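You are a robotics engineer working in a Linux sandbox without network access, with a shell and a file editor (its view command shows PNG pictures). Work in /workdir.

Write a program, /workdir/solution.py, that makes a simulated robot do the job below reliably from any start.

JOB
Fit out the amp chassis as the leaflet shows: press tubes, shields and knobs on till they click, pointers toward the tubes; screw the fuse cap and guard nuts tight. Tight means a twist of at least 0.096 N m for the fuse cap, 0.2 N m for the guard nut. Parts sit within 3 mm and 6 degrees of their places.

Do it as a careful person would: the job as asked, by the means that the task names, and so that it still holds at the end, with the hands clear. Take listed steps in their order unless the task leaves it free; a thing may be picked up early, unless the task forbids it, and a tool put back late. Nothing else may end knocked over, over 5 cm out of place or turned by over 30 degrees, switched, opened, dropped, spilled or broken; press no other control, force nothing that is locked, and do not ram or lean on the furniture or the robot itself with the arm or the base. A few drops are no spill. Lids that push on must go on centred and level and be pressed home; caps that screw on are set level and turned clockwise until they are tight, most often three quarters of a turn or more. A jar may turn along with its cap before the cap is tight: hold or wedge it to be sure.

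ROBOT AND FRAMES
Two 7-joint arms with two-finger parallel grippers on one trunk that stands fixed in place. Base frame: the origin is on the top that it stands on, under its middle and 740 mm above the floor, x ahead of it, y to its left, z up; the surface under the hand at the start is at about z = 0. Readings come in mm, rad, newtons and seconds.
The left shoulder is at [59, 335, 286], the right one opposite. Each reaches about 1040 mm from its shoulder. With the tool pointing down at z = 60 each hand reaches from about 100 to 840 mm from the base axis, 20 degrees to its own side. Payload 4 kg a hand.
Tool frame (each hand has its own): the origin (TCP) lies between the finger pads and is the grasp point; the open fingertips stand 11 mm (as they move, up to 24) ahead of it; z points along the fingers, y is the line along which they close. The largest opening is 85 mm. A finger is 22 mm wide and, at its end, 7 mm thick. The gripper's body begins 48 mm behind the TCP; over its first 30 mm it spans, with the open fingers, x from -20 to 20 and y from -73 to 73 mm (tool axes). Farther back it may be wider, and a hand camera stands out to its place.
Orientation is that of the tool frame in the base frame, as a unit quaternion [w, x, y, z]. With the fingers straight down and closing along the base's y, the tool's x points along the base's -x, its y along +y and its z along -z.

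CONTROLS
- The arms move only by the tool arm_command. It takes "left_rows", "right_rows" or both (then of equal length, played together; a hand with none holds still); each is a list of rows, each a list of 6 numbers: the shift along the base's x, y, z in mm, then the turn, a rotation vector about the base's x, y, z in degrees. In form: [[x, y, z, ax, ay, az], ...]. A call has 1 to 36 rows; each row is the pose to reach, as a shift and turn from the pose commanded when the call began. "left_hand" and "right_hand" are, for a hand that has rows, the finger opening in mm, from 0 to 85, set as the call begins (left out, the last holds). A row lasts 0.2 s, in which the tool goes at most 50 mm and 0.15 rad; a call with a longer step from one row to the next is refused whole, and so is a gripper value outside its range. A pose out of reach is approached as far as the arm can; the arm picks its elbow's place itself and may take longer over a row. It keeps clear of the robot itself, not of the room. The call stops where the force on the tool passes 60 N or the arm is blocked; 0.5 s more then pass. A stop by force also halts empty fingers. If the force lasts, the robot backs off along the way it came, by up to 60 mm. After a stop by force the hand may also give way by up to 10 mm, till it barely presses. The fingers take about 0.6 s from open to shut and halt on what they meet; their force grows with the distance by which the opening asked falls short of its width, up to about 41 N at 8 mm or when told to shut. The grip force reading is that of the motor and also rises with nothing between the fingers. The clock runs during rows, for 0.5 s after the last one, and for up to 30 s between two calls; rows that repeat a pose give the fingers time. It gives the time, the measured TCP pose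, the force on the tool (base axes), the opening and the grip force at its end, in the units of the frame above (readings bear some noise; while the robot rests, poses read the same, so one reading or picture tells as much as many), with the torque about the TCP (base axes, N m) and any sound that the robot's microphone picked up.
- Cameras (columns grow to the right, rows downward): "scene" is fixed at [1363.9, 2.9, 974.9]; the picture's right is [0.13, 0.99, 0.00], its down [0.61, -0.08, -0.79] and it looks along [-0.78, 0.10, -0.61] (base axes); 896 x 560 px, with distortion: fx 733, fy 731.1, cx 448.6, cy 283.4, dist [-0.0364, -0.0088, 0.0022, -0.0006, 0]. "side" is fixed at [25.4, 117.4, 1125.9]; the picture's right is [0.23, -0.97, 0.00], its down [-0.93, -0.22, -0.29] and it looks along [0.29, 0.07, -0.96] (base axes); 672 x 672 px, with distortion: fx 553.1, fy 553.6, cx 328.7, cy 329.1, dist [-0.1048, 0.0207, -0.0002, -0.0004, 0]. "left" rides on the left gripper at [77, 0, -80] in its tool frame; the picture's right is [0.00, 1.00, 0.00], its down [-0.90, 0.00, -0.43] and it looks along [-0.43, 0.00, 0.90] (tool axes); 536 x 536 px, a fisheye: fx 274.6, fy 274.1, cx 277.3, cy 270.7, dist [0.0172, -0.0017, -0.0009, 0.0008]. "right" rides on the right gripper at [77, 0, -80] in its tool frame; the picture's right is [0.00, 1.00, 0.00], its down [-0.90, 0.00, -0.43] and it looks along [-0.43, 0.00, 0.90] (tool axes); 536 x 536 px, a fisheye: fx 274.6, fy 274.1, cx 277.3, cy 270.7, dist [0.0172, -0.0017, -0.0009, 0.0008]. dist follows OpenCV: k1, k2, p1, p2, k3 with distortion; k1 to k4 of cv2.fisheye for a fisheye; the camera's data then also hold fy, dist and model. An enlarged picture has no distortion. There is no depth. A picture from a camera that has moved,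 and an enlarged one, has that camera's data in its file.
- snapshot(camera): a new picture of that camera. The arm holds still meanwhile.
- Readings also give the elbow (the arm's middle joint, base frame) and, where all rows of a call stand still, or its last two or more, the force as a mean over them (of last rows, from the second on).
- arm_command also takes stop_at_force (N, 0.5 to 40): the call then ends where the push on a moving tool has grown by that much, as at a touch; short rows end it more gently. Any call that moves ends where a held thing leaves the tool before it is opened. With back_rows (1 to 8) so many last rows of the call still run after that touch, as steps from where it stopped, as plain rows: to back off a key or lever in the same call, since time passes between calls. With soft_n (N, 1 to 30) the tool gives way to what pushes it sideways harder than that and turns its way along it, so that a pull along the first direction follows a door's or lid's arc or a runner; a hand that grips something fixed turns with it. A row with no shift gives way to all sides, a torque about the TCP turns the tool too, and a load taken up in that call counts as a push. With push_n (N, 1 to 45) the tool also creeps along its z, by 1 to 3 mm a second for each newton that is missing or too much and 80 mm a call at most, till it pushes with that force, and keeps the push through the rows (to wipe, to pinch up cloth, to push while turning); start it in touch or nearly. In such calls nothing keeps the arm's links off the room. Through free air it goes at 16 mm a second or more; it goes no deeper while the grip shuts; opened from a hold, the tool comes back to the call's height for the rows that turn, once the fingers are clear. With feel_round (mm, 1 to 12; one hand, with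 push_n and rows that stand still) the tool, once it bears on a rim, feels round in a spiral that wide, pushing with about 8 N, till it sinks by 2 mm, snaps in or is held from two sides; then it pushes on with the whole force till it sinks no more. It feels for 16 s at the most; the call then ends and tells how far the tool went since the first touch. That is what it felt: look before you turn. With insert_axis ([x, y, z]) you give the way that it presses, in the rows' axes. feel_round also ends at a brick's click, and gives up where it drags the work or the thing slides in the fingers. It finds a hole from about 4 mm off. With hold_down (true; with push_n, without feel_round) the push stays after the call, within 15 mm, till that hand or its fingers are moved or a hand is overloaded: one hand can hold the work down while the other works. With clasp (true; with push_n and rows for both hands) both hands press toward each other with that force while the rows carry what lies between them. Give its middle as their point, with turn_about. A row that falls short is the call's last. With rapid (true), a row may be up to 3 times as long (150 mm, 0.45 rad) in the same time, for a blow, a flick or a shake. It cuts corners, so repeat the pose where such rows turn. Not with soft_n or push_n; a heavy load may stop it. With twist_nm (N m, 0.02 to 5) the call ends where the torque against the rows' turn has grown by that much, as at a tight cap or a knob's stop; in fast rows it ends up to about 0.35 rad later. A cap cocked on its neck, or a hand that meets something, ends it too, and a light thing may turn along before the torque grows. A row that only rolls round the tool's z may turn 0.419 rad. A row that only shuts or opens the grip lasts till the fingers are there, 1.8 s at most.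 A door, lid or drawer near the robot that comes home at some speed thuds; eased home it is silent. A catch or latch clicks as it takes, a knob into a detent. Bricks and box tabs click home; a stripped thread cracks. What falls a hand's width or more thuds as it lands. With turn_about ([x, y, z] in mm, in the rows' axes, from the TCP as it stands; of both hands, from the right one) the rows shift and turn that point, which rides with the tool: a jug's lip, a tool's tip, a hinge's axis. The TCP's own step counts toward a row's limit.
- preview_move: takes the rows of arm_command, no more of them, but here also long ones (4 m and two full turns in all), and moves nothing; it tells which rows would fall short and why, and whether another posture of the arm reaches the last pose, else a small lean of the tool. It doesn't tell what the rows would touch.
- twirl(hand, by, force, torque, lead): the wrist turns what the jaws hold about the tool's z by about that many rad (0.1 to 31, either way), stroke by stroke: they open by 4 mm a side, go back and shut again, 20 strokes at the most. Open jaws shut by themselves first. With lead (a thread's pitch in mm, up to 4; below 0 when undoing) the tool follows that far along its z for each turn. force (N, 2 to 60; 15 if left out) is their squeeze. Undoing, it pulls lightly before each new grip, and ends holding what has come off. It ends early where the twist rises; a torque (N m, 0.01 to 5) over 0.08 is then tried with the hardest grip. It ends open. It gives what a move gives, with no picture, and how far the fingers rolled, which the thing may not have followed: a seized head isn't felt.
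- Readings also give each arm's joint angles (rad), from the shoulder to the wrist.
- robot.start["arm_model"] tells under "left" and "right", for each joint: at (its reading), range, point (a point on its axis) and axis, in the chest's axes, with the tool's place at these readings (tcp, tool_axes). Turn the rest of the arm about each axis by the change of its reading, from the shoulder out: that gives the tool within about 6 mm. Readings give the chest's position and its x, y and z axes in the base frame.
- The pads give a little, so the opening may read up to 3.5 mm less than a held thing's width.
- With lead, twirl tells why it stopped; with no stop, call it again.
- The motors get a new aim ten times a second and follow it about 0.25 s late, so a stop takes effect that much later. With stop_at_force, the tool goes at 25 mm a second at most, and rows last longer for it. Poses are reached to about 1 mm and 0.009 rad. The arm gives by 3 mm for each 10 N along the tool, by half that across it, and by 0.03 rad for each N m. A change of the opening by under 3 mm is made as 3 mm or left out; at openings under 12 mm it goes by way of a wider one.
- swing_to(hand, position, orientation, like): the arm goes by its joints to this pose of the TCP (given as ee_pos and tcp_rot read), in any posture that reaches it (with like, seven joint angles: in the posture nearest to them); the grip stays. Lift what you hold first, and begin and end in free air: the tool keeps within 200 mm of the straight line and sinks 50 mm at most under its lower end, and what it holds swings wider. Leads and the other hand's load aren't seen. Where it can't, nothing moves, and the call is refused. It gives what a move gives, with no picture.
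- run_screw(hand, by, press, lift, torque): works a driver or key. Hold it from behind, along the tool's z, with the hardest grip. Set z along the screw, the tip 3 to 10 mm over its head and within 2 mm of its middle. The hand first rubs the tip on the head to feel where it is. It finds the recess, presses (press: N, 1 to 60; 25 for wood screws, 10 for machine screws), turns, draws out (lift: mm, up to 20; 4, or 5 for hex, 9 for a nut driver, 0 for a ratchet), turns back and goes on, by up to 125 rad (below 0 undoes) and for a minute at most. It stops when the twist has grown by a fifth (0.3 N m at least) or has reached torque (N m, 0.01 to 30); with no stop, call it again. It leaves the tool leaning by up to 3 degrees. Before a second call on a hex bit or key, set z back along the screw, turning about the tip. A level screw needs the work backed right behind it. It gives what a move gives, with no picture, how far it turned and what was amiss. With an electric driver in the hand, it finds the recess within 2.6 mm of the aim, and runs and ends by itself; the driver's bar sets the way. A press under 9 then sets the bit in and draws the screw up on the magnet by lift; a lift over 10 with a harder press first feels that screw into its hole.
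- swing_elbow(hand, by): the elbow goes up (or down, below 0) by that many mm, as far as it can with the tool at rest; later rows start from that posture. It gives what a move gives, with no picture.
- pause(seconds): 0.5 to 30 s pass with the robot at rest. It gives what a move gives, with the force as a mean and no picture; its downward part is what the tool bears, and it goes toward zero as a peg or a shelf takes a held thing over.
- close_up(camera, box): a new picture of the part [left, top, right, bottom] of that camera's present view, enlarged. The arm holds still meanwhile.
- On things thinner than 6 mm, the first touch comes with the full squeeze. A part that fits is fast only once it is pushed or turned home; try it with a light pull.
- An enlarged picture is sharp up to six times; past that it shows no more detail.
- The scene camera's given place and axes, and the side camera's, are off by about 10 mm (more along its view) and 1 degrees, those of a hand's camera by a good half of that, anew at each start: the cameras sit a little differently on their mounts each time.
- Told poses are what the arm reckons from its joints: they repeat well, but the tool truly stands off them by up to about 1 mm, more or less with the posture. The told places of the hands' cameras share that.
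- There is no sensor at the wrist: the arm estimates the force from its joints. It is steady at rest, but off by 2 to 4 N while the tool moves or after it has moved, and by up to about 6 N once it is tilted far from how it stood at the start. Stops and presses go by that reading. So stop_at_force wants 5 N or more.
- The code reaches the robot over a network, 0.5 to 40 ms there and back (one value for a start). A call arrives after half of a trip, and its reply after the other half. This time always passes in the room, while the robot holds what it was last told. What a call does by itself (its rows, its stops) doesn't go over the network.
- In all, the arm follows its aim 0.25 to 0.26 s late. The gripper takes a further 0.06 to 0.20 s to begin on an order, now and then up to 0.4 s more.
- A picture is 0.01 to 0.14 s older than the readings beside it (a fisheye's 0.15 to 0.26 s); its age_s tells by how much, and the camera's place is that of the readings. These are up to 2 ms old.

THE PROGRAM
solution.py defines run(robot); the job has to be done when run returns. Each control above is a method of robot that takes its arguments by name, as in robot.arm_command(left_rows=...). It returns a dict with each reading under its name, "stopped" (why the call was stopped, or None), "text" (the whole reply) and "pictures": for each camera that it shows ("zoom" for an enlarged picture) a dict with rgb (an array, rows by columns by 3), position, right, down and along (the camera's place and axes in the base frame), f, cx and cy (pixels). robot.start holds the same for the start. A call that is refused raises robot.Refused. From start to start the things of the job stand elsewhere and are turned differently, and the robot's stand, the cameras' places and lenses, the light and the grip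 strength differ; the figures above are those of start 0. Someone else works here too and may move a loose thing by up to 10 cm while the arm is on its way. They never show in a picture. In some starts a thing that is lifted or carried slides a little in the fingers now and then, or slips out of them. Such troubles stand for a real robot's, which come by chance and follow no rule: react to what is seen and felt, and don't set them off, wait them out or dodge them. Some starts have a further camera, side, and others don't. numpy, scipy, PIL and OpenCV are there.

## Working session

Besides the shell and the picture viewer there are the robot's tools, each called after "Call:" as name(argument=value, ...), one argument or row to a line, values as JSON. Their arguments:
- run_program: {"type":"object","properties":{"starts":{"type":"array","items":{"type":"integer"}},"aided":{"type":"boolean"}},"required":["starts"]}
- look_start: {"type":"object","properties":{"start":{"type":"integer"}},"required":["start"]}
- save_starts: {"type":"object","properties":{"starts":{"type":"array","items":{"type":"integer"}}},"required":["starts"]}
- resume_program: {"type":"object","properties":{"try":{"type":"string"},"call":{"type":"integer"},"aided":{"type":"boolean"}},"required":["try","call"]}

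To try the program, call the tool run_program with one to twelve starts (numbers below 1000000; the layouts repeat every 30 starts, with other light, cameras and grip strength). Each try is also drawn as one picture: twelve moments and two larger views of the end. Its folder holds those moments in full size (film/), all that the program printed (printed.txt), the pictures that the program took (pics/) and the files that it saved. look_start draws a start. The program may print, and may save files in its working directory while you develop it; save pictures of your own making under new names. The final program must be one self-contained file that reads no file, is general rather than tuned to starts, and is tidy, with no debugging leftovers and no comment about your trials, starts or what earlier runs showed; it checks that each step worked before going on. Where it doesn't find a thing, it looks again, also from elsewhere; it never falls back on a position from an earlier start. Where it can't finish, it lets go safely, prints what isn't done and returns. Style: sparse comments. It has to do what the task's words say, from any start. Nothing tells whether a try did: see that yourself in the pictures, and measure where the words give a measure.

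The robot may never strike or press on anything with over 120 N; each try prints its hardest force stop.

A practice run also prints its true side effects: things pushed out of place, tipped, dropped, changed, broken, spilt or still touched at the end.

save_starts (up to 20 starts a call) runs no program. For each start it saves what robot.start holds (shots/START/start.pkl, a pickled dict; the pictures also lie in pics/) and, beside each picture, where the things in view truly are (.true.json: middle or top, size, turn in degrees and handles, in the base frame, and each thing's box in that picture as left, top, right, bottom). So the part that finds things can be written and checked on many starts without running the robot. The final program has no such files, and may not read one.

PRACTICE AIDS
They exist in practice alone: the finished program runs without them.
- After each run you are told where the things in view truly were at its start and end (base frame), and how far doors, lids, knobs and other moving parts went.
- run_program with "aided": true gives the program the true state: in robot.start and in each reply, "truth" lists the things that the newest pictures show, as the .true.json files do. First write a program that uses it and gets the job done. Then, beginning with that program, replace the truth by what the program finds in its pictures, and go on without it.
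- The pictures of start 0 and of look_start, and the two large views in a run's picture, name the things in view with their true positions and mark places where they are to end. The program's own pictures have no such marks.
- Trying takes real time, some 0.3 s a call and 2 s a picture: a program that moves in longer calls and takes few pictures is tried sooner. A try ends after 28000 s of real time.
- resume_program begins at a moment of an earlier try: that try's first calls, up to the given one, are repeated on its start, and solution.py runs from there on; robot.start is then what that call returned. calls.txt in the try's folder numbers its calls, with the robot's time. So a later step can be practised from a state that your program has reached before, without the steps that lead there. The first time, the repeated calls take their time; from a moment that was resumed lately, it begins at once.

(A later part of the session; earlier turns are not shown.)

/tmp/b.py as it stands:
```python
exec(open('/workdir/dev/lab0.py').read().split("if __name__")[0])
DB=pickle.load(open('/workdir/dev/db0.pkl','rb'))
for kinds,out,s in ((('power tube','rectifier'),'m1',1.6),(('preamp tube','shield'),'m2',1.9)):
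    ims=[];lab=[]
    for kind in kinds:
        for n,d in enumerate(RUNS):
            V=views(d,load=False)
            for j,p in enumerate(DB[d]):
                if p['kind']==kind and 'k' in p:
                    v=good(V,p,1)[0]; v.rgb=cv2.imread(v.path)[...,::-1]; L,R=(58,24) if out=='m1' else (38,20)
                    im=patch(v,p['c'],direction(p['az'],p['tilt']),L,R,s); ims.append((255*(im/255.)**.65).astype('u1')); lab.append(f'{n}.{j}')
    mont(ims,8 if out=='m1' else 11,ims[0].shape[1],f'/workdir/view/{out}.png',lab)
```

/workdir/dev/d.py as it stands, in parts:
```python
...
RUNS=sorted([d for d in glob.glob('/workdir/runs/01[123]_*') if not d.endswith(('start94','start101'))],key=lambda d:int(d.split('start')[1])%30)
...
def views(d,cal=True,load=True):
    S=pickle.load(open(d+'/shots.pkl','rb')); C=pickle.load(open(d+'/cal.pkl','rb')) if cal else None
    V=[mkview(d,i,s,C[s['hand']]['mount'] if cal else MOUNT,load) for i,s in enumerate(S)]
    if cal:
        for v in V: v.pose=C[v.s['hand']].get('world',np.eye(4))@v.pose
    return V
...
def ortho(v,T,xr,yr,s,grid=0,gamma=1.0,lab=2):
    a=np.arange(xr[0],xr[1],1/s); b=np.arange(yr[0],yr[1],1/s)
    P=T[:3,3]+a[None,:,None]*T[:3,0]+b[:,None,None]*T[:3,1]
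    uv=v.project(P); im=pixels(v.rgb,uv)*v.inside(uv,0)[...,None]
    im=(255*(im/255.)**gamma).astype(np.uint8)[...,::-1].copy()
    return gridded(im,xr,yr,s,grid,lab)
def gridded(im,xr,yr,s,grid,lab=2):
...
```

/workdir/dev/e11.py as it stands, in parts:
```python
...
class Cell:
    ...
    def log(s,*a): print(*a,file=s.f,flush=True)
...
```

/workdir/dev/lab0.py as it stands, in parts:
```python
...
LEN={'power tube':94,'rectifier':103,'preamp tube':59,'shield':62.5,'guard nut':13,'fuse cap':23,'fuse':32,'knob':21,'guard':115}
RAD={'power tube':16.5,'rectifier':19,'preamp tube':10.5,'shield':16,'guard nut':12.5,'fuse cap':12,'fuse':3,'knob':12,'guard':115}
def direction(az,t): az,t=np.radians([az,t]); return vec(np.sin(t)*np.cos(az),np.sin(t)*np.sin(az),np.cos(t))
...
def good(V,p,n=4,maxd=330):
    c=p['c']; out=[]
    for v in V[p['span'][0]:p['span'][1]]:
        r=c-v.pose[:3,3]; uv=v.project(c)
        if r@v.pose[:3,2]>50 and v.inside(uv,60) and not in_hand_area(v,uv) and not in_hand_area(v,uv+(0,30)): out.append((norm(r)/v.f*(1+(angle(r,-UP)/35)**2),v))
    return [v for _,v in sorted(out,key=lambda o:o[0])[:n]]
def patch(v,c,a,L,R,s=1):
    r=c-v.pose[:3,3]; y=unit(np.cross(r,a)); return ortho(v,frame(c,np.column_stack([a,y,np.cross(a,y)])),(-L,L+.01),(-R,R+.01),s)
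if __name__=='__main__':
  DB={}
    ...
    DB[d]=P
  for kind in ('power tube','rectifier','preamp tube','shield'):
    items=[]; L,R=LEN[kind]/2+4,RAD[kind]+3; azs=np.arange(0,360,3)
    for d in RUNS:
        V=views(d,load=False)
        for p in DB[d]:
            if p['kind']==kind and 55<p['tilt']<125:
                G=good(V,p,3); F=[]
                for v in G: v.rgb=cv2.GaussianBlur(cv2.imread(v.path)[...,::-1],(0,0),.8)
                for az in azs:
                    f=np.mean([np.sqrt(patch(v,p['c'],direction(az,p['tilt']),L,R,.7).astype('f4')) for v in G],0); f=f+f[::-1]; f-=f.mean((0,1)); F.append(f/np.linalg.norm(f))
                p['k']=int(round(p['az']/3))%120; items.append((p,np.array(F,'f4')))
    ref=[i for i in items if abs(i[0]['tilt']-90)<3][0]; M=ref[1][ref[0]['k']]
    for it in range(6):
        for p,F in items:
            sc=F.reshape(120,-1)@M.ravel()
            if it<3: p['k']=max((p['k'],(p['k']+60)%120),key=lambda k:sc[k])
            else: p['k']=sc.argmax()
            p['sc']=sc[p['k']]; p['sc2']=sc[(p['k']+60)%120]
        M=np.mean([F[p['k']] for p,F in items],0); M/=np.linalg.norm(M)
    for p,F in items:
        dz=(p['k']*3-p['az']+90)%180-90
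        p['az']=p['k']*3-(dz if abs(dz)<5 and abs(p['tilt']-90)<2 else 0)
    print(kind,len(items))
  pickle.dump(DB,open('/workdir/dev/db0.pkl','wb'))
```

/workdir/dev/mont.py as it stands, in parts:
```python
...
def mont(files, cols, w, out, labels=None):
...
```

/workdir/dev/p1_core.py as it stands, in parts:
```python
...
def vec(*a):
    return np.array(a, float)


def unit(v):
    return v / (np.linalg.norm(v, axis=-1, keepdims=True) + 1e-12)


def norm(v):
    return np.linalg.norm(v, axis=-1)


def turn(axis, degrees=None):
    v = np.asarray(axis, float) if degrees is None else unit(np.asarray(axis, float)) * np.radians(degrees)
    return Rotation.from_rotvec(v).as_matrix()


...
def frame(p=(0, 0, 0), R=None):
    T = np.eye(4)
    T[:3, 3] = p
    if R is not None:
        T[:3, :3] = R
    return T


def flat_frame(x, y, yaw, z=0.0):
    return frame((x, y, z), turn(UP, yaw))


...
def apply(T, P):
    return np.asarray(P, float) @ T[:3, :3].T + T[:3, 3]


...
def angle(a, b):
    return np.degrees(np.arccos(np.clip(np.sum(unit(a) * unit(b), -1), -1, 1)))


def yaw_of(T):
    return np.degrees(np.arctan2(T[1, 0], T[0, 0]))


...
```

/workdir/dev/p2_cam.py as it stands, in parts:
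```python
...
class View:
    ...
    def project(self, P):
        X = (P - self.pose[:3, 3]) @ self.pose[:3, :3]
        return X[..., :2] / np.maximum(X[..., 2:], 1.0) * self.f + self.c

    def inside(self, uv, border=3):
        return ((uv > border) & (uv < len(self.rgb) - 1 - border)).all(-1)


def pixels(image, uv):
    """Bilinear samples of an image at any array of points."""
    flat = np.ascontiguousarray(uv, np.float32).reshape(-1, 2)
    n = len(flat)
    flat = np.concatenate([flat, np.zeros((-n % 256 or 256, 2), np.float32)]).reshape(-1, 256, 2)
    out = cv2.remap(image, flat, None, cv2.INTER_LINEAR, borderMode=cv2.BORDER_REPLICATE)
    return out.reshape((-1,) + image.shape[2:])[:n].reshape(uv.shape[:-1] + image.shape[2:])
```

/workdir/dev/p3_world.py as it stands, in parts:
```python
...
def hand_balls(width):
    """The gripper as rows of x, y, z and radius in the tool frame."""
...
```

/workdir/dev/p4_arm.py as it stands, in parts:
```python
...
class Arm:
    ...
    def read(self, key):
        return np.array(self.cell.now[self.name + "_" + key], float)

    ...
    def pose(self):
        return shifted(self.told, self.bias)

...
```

View /workdir/view/m1.png

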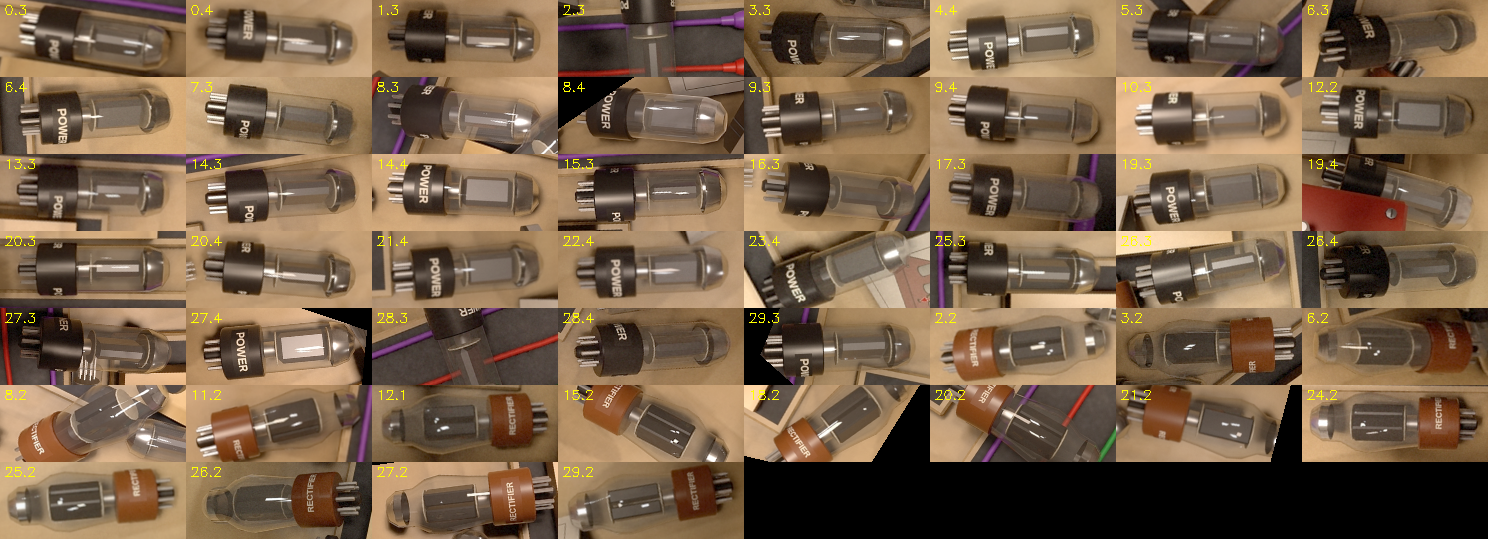

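View /workdir/view/m2.png

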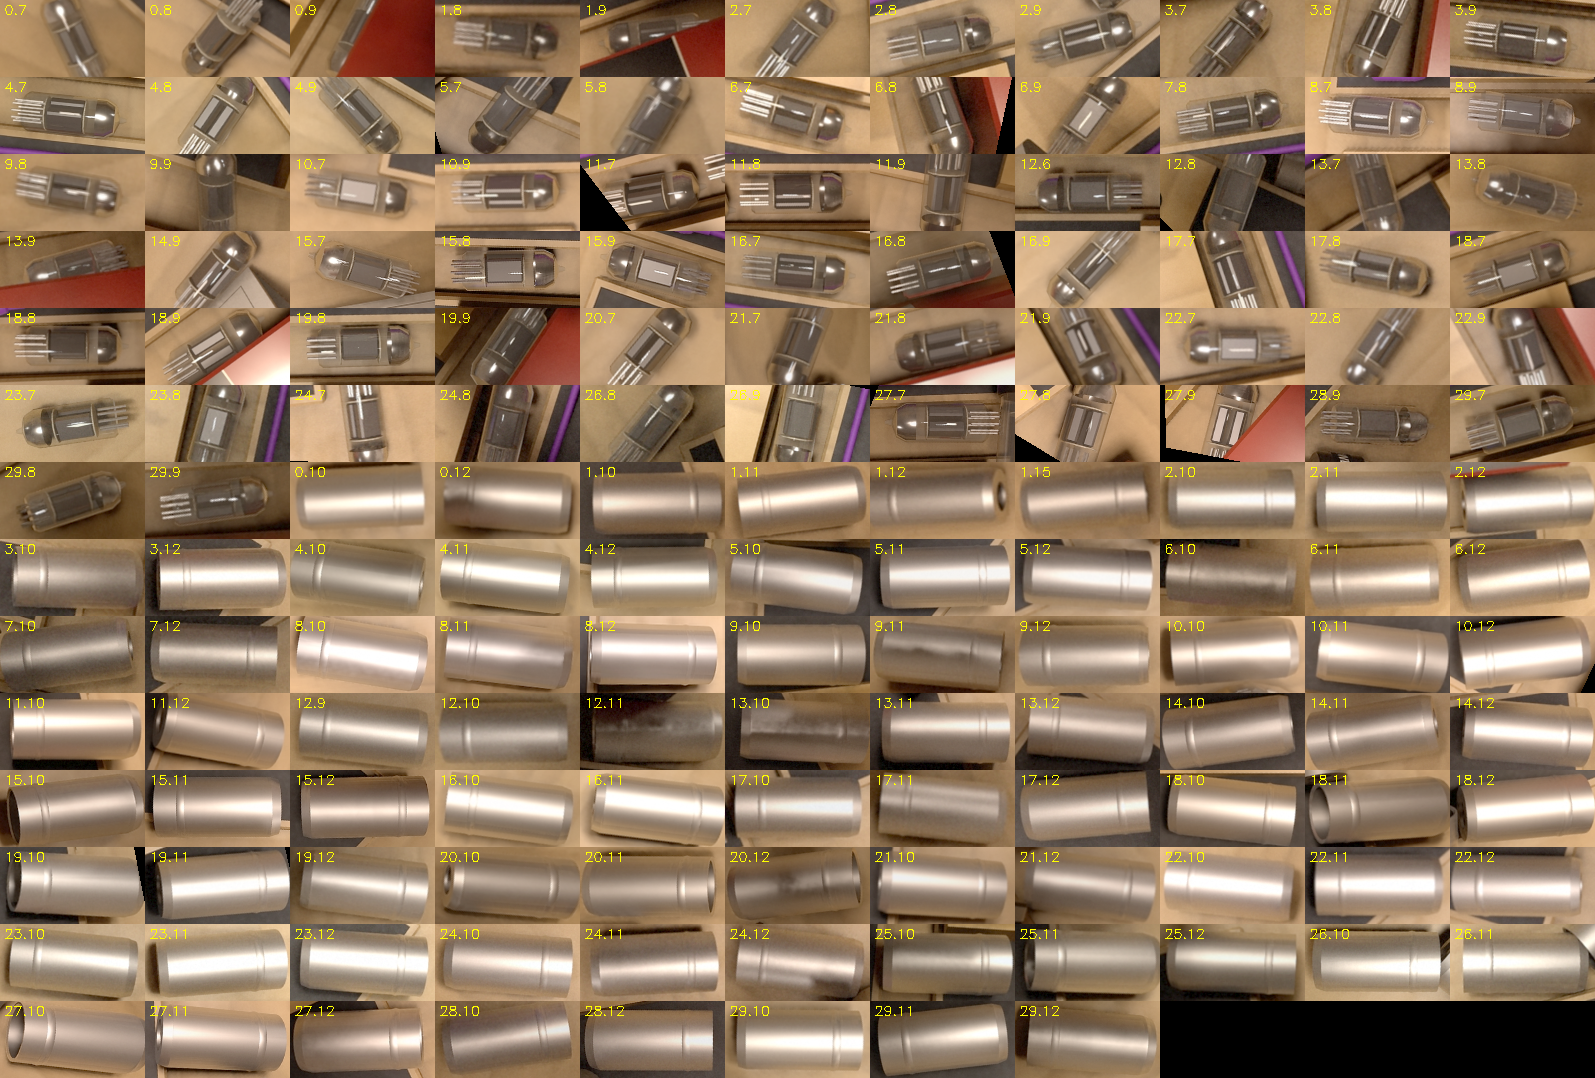

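```bash
cd /workdir; python3 - <<'E'
s=open('dev/lab0.py').read()
a=s.index("  for kind in ('power tube','rectifier','preamp tube','shield'):"); b=s.index("  pickle.dump(DB")
s=s[:a]+'''  for kind in ('power tube','rectifier','preamp tube','shield'):
    items=[]; L,R=LEN[kind]/2+2,RAD[kind]+1; azs=np.arange(0,360,2)
    for d in RUNS:
        V=views(d,load=False)
        for p in DB[d]:
            if p['kind']==kind and 55<p['tilt']<125:
                G=good(V,p,4); F=[]
                for v in G: v.rgb=cv2.GaussianBlur(cv2.imread(v.path)[...,::-1],(0,0),.6)
                for az in azs:
                    fs=[]
                    for v in G:
                        g=np.log(patch(v,p['c'],direction(az,p['tilt']),L,R,1).astype('f4')+15); r=g[...,2]-g[...,1]; g=g.mean(2)
                        gx,gy=cv2.Sobel(g,-1,1,0)/8,cv2.Sobel(g,-1,0,1)/8; m=np.hypot(gx,gy)+.03
                        f=np.dstack([(gx*gx-gy*gy)/m/m,gx/m*.7,(r-r.mean())*3*(kind=='rectifier'),(g-g.mean())*.6*(kind=='power tube')]); fs.append(cv2.GaussianBlur(f,(0,0),.8))
                    f=np.mean(fs,0); F.append(f+f[::-1])
                p['k']=int(round(p['az']/2))%180; items.append((p,np.array(F,'f4')))
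    flat=[i for i in items if abs(i[0]['tilt']-90)<4.5]
    D=np.array([(F[p['k']]-F[(p['k']+90)%180]).ravel() for p,F in flat]); u=np.linalg.svd(D,full_matrices=False)[0][:,0]
    M=np.mean([F[(p['k']+90*(s<0))%180] for (p,F),s in zip(flat,u)],0)
    for it in range(4):
        for p,F in items:
            sc=F.reshape(180,-1)@M.ravel()/np.sum(M*M); p['k']=sc.argmax(); p['sc']=sc[p['k']]; p['sc2']=sc[(p['k']+90)%180]
        M=np.mean([F[p['k']] for p,F in items],0)
    dzs=[]
    for p,F in items:
        dz=(p['k']*2-p['az']+90)%180-90; dzs.append(round(dz))
        p['az']=p['k']*2-(dz if abs(dz)<3 and abs(p['tilt']-90)<2 else 0)
    print(kind,len(items),dzs)
'''+s[b:]
open('dev/lab0.py','w').write(s)
E
python3 dev/lab0.py | tail -4; python3 /tmp/b.py; python3 -c "
import cv2,numpy as np
a,b=cv2.imread('/workdir/view/m1.png'),cv2.imread('/workdir/view/m2.png'); a=np.pad(a,((0,0),(0,b.shape[1]-a.shape[1]),(0,0))); cv2.imwrite('/workdir/view/a.png',np.vstack([a,b]))"
```

```text
power tube 37 [8, -2, 17, 0, -3, 2, 15, -26, 0, 6, -8, -1, -4, 6, -5, -2, 5, 7, -3, 22, 11, 1, 1, -9, 20, -18, 1, 2, 9, -12, 23, 19, -59, 1, -9, -9, 32]
rectifier 15 [1, -13, 0, 13, -2, 1, 1, -1, 0, -19, -1, -1, 3, -2, 0]
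preamp tube 68 [2, -30, -4, 2, 4, 0, 0, 2, 0, 2, -1, -1, -2, -1, -41, 1, -2, -3, 2, 2, -5, 4, -3, -2, 1, 1, 0, 0, -7, -2, 1, -7, -1, -5, 0, -4, 1, -1, 2, 1, -1, -1, 1, 1, -4, 4, -1, -2, 0, -4, -1, 3, 0, -1, 2, -3, -3, 0, 2, 0, 2, 2, -1, 0, -1, 2, 1, -1]
shield 83 [-90, 89, -3, 89, -89, -1, 1, 0, -1, -1, 2, -90, 89, 1, 1, 2, -4, 4, 89, 88, -1, 2, -90, 88, -89, 0, -1, 0, -3, 0, 2, 0, -2, -90, 87, 1, -3, 0, 1, 1, -90, 0, 89, 0, 1, -89, -90, 1, -90, -1, 0, 89, 0, 6, -1, -89, 0, 0, -89, -88, -90, -90, 0, -2, -90, 89, 54, -89, 88, -1, -2, 25, -2, 0, -1, -1, 28, -11, -90, 0, -90, 1, -89]
```

View /workdir/view/a.png

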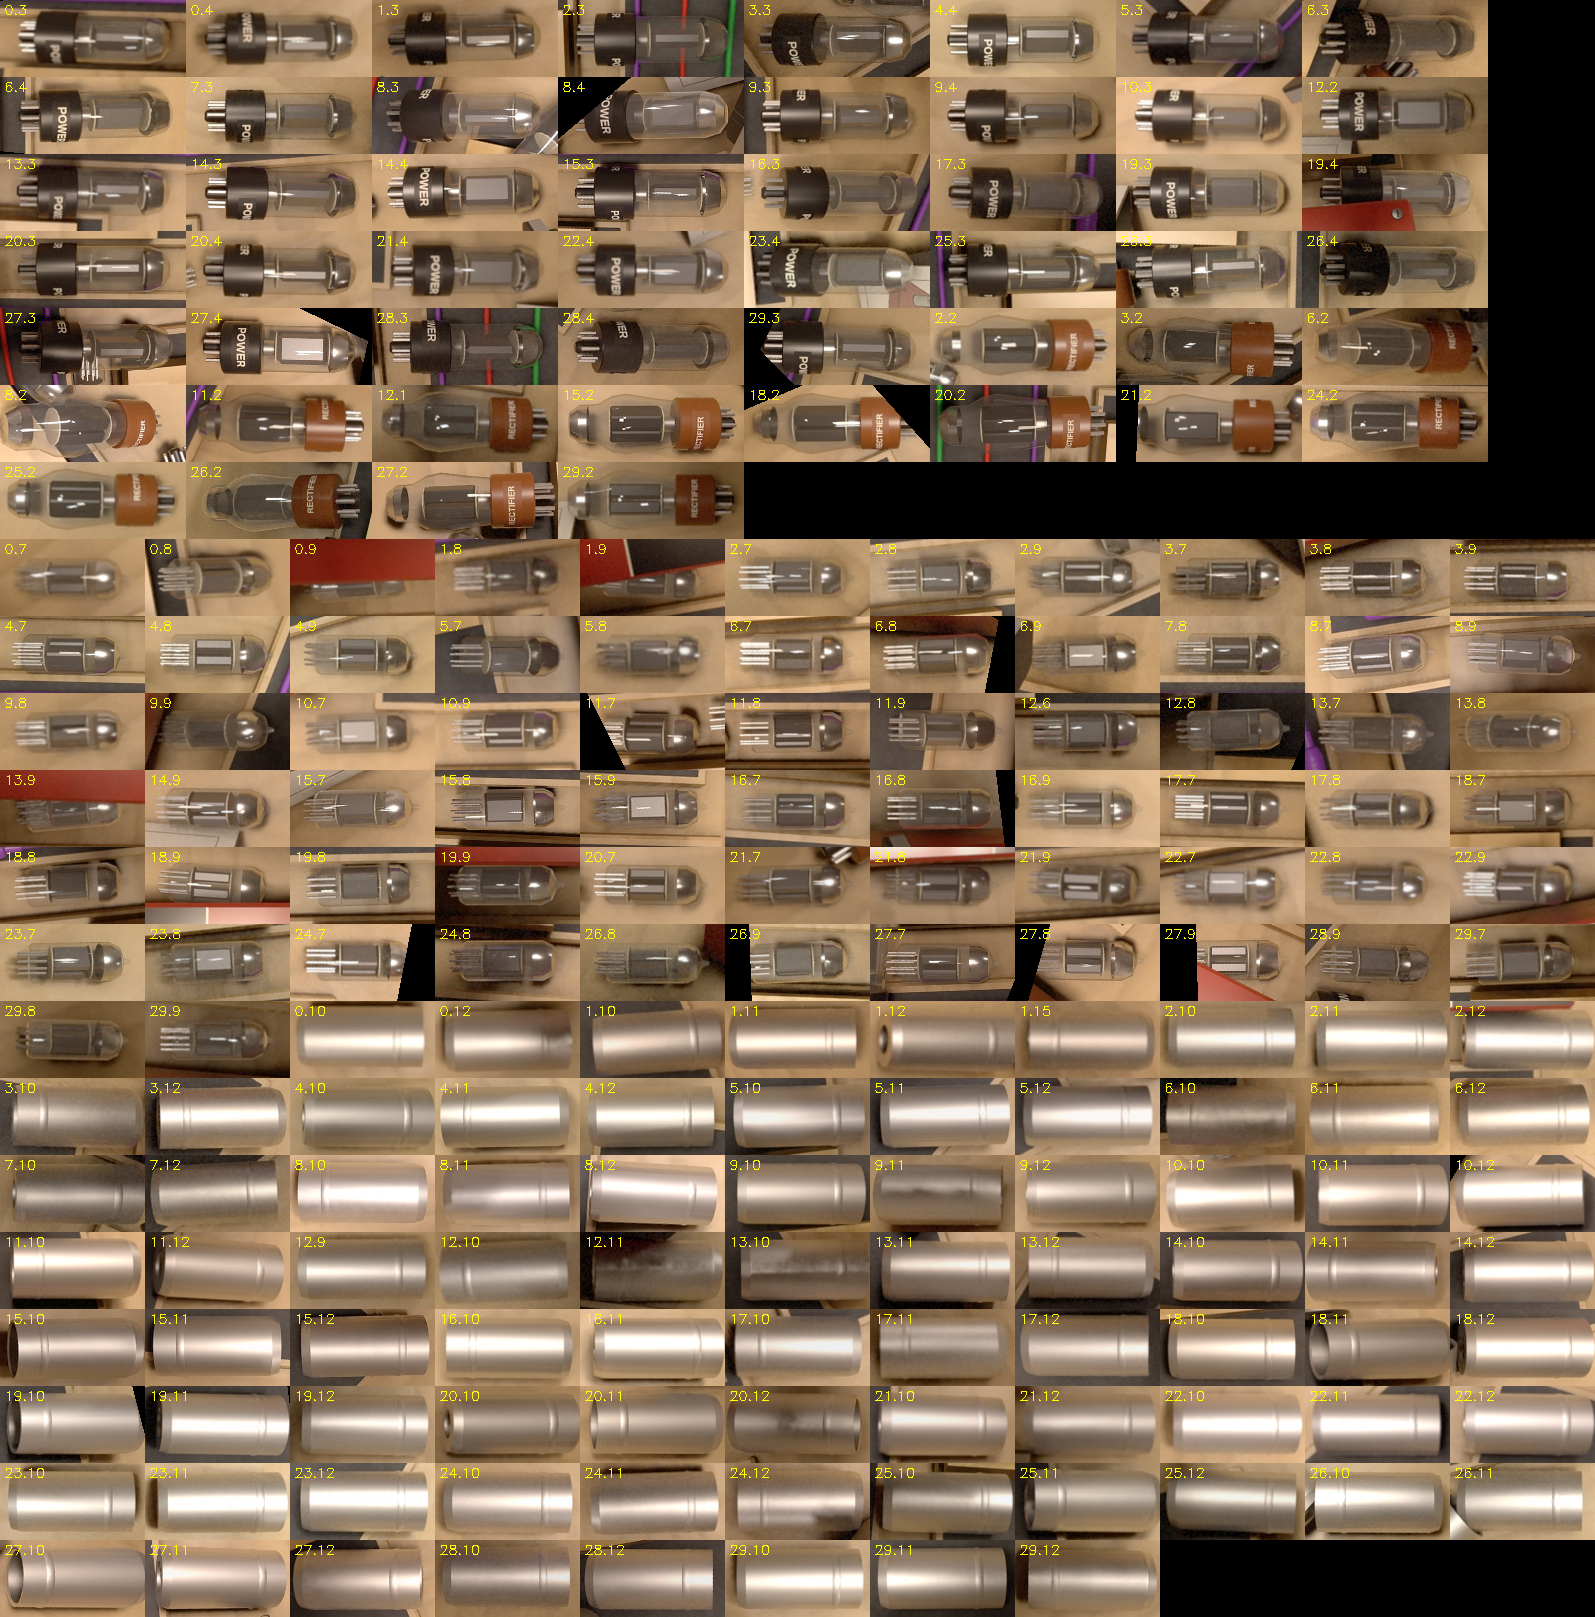

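```bash
cd /workdir; cat > /tmp/c.py <<'E'
exec(open('/workdir/dev/lab0.py').read().split("if __name__")[0])
DB=pickle.load(open('/workdir/dev/db0.pkl','rb')); acc={}; rs=[]
for d in RUNS:
    V=views(d,load=False)
    for p in DB[d]:
        if 'k' not in p: continue
        G=good(V,p,6)
        for v in G: v.rgb=cv2.imread(v.path)[...,::-1]
        if p['kind']=='rectifier': p['az']+=180
        if p['kind']=='shield':
            e=[]
            for az in (p['az'],p['az']+180):
                a=direction(az,p['tilt']); t=0
                for v in G[:4]:
                    r=unit(v.pose[:3,3]-p['c']); up=unit(r-a*(r@a)); y=np.cross(up,a)
                    th=np.linspace(-.8,.8,25)[:,None,None]; P=p['c']+a*np.arange(-24,-7,.5)[:,None]+15.5*(up*np.cos(th)+y*np.sin(th))
                    g=np.log(pixels(v.rgb,v.project(P)).astype('f4').mean(2)+10); t+=np.abs(cv2.GaussianBlur(g,(0,0),1.2)-cv2.GaussianBlur(g,(0,0),3.5,sigmaY=1.2))[:,5:-5].mean()
                e.append(t)
            if e[1]>e[0]: p['az']+=180
            rs.append(round(max(e)/min(e),1))
        a=direction(p['az'],p['tilt'])
        for v in G:
            if abs(angle(p['c']-v.pose[:3,3],a)-90)<14 and norm(p['c']-v.pose[:3,3])/v.f<.8:
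                g=patch(v,p['c'],a,56,24,7).astype('f4'); l=cv2.GaussianBlur(np.log(g.mean(2)+15),(0,0),2); m=np.hypot(cv2.Sobel(l,-1,1,0),cv2.Sobel(l,-1,0,1)); acc.setdefault(p['kind'],[]).append((g.astype('u1'),np.minimum(m*1200,255).astype('u1')))
print(rs); pickle.dump(DB,open('/workdir/dev/db1.pkl','wb'))
rows=[]
for k,L in acc.items():
    print(k,len(L)); g=np.mean([l[0] for l in L],0); m=np.mean([l[1] for l in L],0); m=np.dstack([m*255/m.max()]*3)
    rows.append(np.hstack([gridded(np.clip(x,0,255).astype('u1'),(-56,56),(-24,24),7,5) for x in (g*1.5,m)]))
cv2.imwrite('/workdir/view/a.png',np.vstack(rows))
E
python3 /tmp/c.py
```

```text
[np.float32(14.4), np.float32(7.9), np.float32(10.9), np.float32(7.6), np.float32(6.5), np.float32(3.7), np.float32(5.9), np.float32(6.2), np.float32(7.0), np.float32(7.1), np.float32(5.3), np.float32(17.1), np.float32(17.3), np.float32(18.7), np.float32(14.4), np.float32(8.0), np.float32(7.8), np.float32(3.7), np.float32(5.8), np.float32(3.5), np.float32(4.4), np.float32(4.3), np.float32(8.6), np.float32(6.0), np.float32(9.2), np.float32(17.8), np.float32(5.2), np.float32(8.5), np.float32(12.9), np.float32(15.8), np.float32(6.4), np.float32(10.8), np.float32(3.1), np.float32(7.2), np.float32(4.2), np.float32(3.8), np.float32(4.9), np.float32(4.4), np.float32(7.3), np.float32(11.4), np.float32(8.0), np.float32(5.3), np.float32(9.0), np.float32(9.2), np.float32(9.4), np.float32(7.6), np.float32(10.6), np.float32(5.4), np.float32(6.0), np.float32(5.6), np.float32(8.1), np.float32(8.1), np.float32(10.0), np.float32(9.0), np.float32(6.8), np.float32(8.2), np.float32(17.1), np.float32(13.7), np.float32(7.6), np.float32(4.1), np.float32(9.5), np.float32(6.3), np.float32(10.4), np.float32(8.8), np.float32(9.3), np.float32(5.0), np.float32(4.6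), np.float32(4.9), np.float32(4.6), np.float32(3.4), np.float32(6.6), np.float32(9.5), np.float32(5.4), np.float32(6.6), np.float32(4.8), np.float32(15.8), np.float32(4.9), np.float32(6.2), np.float32(5.0), np.float32(6.2), np.float32(10.2), np.float32(10.6), np.float32(8.6)]
power tube 107
preamp tube 236
shield 272
rectifier 48
```

View /workdir/view/a.png

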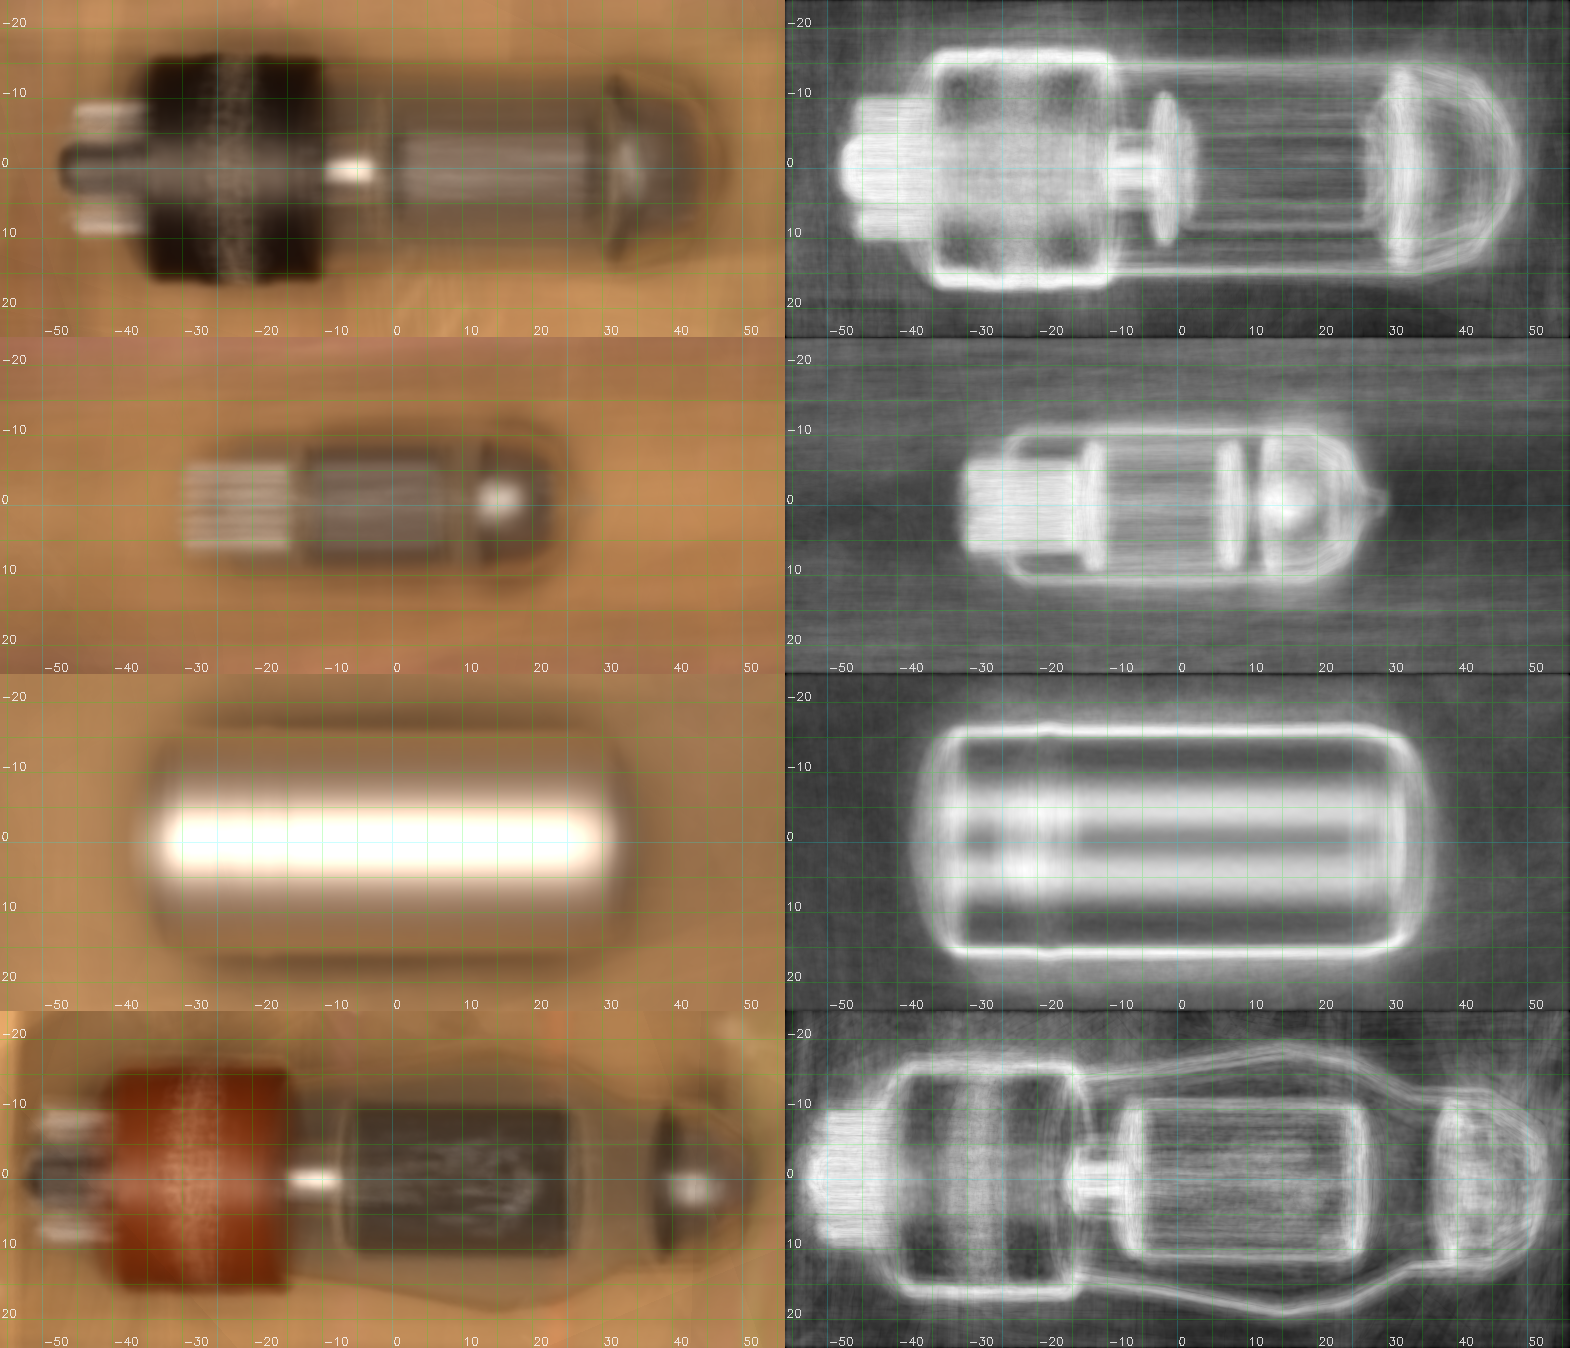

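```bash
cd /workdir
cat > /tmp/c.py <<'E'
exec(open('/workdir/dev/lab0.py').read().split("if __name__")[0])
DB=pickle.load(open('/workdir/dev/db1.pkl','rb')); ims=[];lab=[]
for kind in ('guard nut','fuse cap','knob','fuse'):
  k=0
  for n,d in enumerate(RUNS):
    V=views(d,load=False)
    for j,p in enumerate(DB[d]):
        if p['kind']==kind and (p['tilt']>3 or (n<3 or kind=='fuse' and n<5)):
            G=good(V,p,2); v=G[0]; v.rgb=cv2.imread(v.path)[...,::-1]; r=unit(p['c']-v.pose[:3,3]); x=unit(vec(1,0,0)-r*r[0])
            im=ortho(v,frame(p['c'],np.column_stack([x,np.cross(r,x),r])),(-26,26),(-26,26),2.8,gamma=.7); ims.append(im); lab.append(f"{n}.{j} t{p['tilt']} z{p['c'][2]:.0f}")
mont(ims,11,ims[0].shape[1],'/workdir/view/a.png',lab)
E
python3 /tmp/c.py
```

```text
(no output)
```

View /workdir/view/a.png

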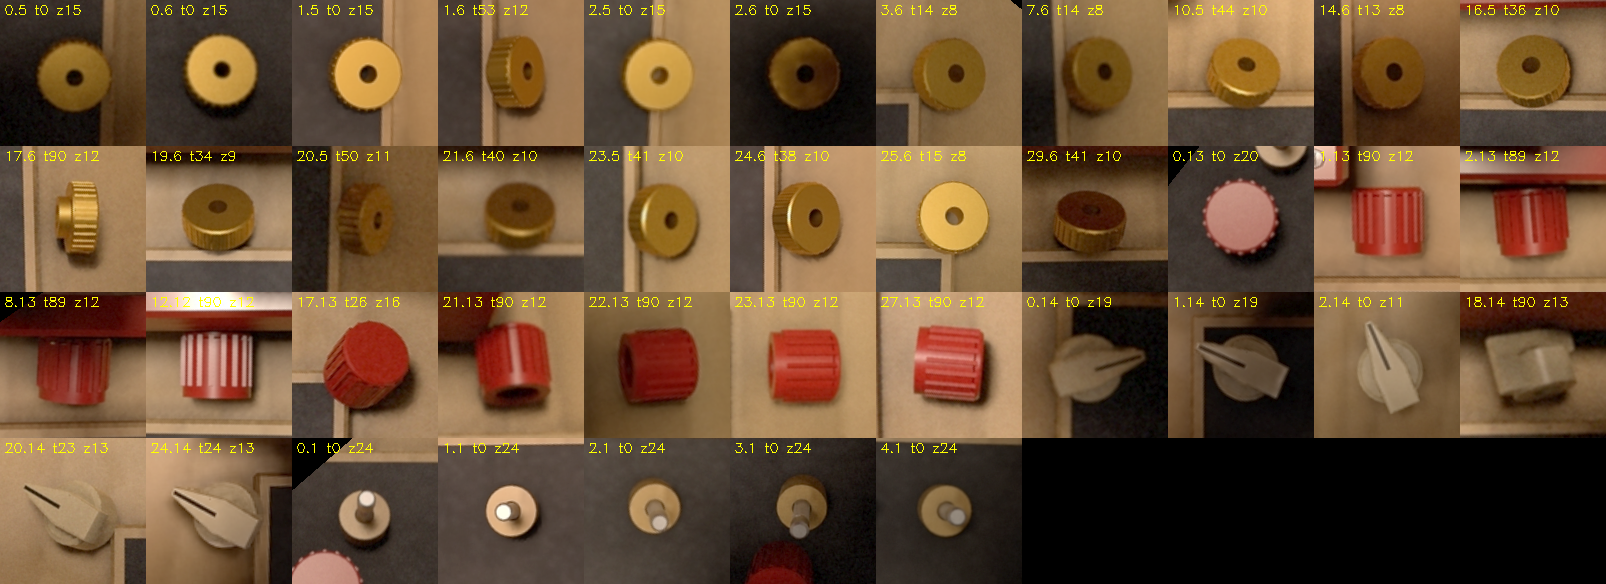

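```bash
cd /workdir; cat > /tmp/c.py <<'E'
exec(open('/workdir/dev/lab0.py').read().split("if __name__")[0])
DB=pickle.load(open('/workdir/dev/db1.pkl','rb')); rows=[]
def edge(g):
    l=cv2.GaussianBlur(np.log(g.astype('f4').mean(2)+15),(0,0),1.5); return np.minimum(np.hypot(cv2.Sobel(l,-1,1,0),cv2.Sobel(l,-1,0,1))*1200,255)
for kind,zs in (('knob',(0,3,6,17,21)),('fuse',(0,8,12,16,32))):
  acc={z:[] for z in zs}
  for n,d in enumerate(RUNS):
    V=views(d,load=False)
    for j,p in enumerate(DB[d]):
        if p['kind']==kind and p['tilt']<1:
            for v in good(V,p,4):
                v.rgb=cv2.imread(v.path)[...,::-1]
                for z in zs: acc[z].append(edge(ortho(v,flat_frame(*p['c'][:2],p['yaw']+90,p['c'][2]-LEN[kind]/2+z),(-20,20),(-16,16),8)))
  rows.append(np.hstack([gridded(np.dstack([np.mean(acc[z],0)]*3).astype('u1'),(-20,20),(-16,16),8,5,1) for z in zs]))
# side views of knobs
ims=[]
for n,d in enumerate(RUNS):
    V=views(d,load=False)
    for p in DB[d]:
        if p['kind']=='knob' and p['tilt']<1:
            T=flat_frame(*p['c'][:2],p['yaw']+90,p['c'][2]-10.5)
            for v in good(V,p,12):
                r=unit(v.pose[:3,3]-p['c'])@T[:3,:3]
                if r[2]<.8 and abs(r[0])<.25: ims.append((norm(v.pose[:3,3]-p['c'])/v.f/abs(r[1]),v,T))
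ims=sorted(ims,key=lambda a:a[0])[:5]; row=[]
for _,v,T in ims:
    v.rgb=cv2.imread(v.path)[...,::-1]; row.append(ortho(v,T@frame(R=turn((1,0,0),-90)),(-20,20),(-36,12),8,5,.7,1))
rows.append(np.hstack(row))
cv2.imwrite('/workdir/view/a.png',np.vstack(rows))
E
python3 /tmp/c.py
```

```text
(no output)
```

View /workdir/view/a.png

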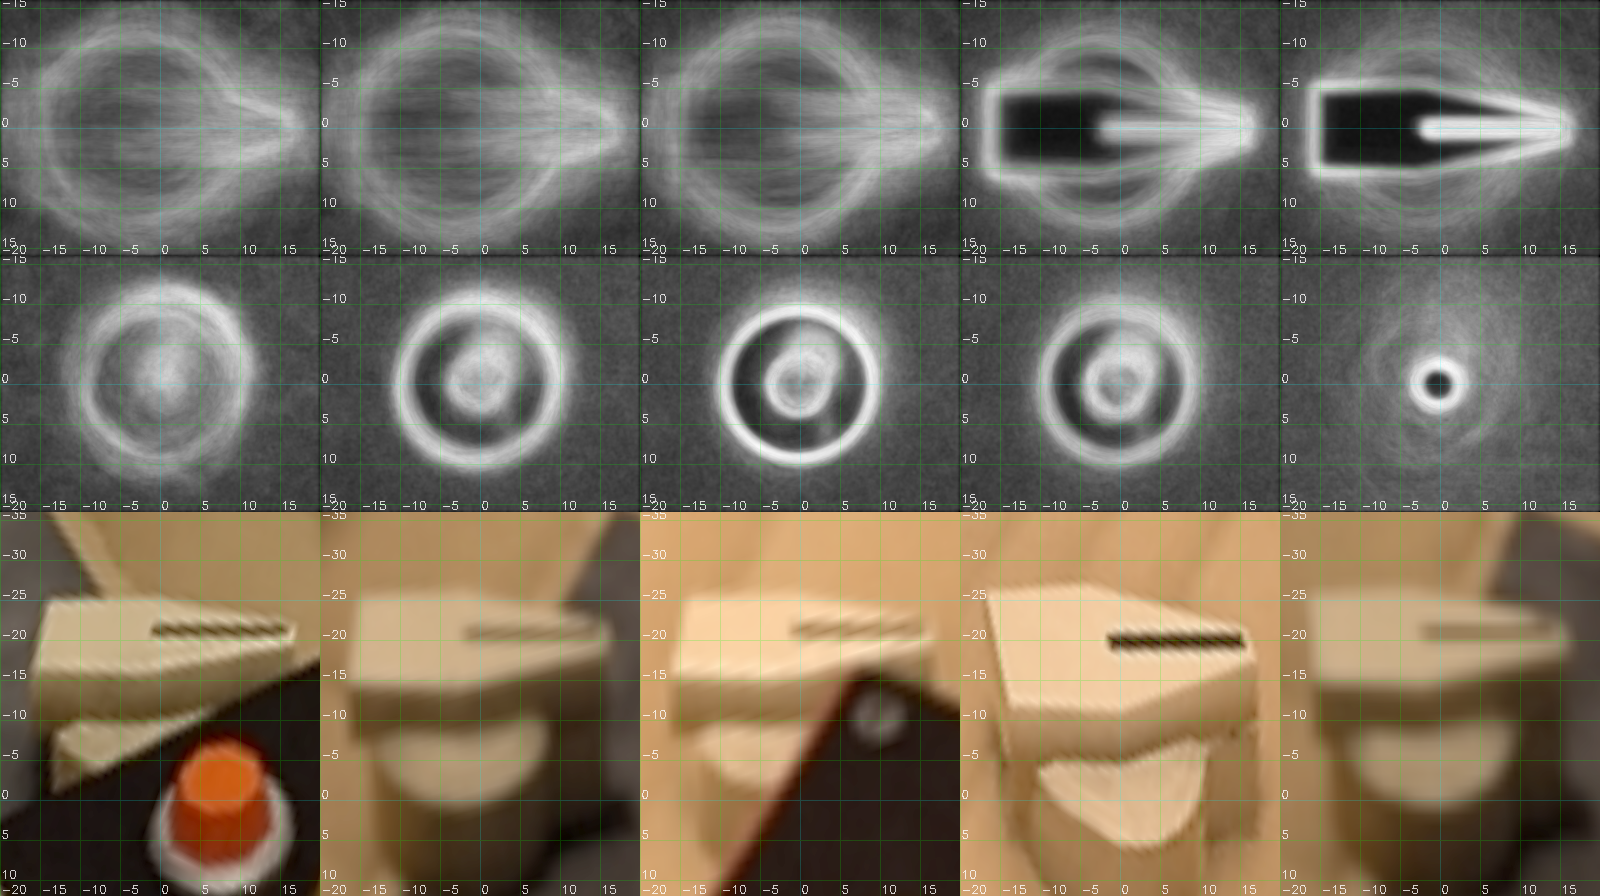

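```bash
cd /workdir
cat > dev/mos.py <<'E'
exec(open('/workdir/dev/lab0.py').read().split("if __name__")[0])
def hand_mask(v):
    B=hand_balls(round(min(v.s['w'],85))); P=apply(v.tool,B[:,:3]); z=(P-v.pose[:3,3])@v.pose[:3,2]; k=(z>25)&(B[:,0]<40); m=np.ones((536,536),'u1')
    for (x,y),r in zip(v.project(P[k]),(B[k,3]+5)*v.f/z[k]+6):
        if abs(x)<2000 and abs(y)<2000: cv2.circle(m,(int(x),int(y)),int(r),0,-1)
    return np.minimum.accumulate(m,0)
def mosaic(V,T,xr,yr,s=1,maxang=40):
    a=np.arange(xr[0],xr[1],1/s); b=np.arange(yr[0],yr[1],1/s); P=T[:3,3]+a[None,:,None]*T[:3,0]+b[:,None,None]*T[:3,1]
    acc=np.zeros(P.shape,'f4'); W=np.zeros(P.shape[:2],'f4')+1e-12
    for v in V:
        uv=v.project(P); r=P-v.pose[:3,3]; w=v.inside(uv,2)*(r@v.pose[:3,2]>30)*pixels(hand_mask(v),uv)*np.exp(-(angle(r,-T[:3,2])/14)**2*.5)*(v.f/norm(r))**3
        acc+=pixels(v.rgb,uv)*w[...,None]; W+=w
    return (255*(acc/W[...,None]/255)**.7).astype('u1')[...,::-1].copy()
if __name__=='__main__':
    n=int(sys.argv[1]); d=RUNS[n]; V=views(d); CH=pickle.load(open(d+'/cal.pkl','rb'))['CH']; print(CH[:2,3],yaw_of(CH))
    T=frame((0,0,8),np.array([[0,1,0],[1,0,0],[0,0,1.]])); yr=(0,740); xr=(CH[1,3]-700,CH[1,3]+700)
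    cv2.imwrite('/workdir/view/a.png',gridded(mosaic(V,T,xr,yr,1.3),xr,yr,1.3,20,5))
E
python3 dev/mos.py 3
```

```text
[320.98 -36.15] 1.820494423895728
```

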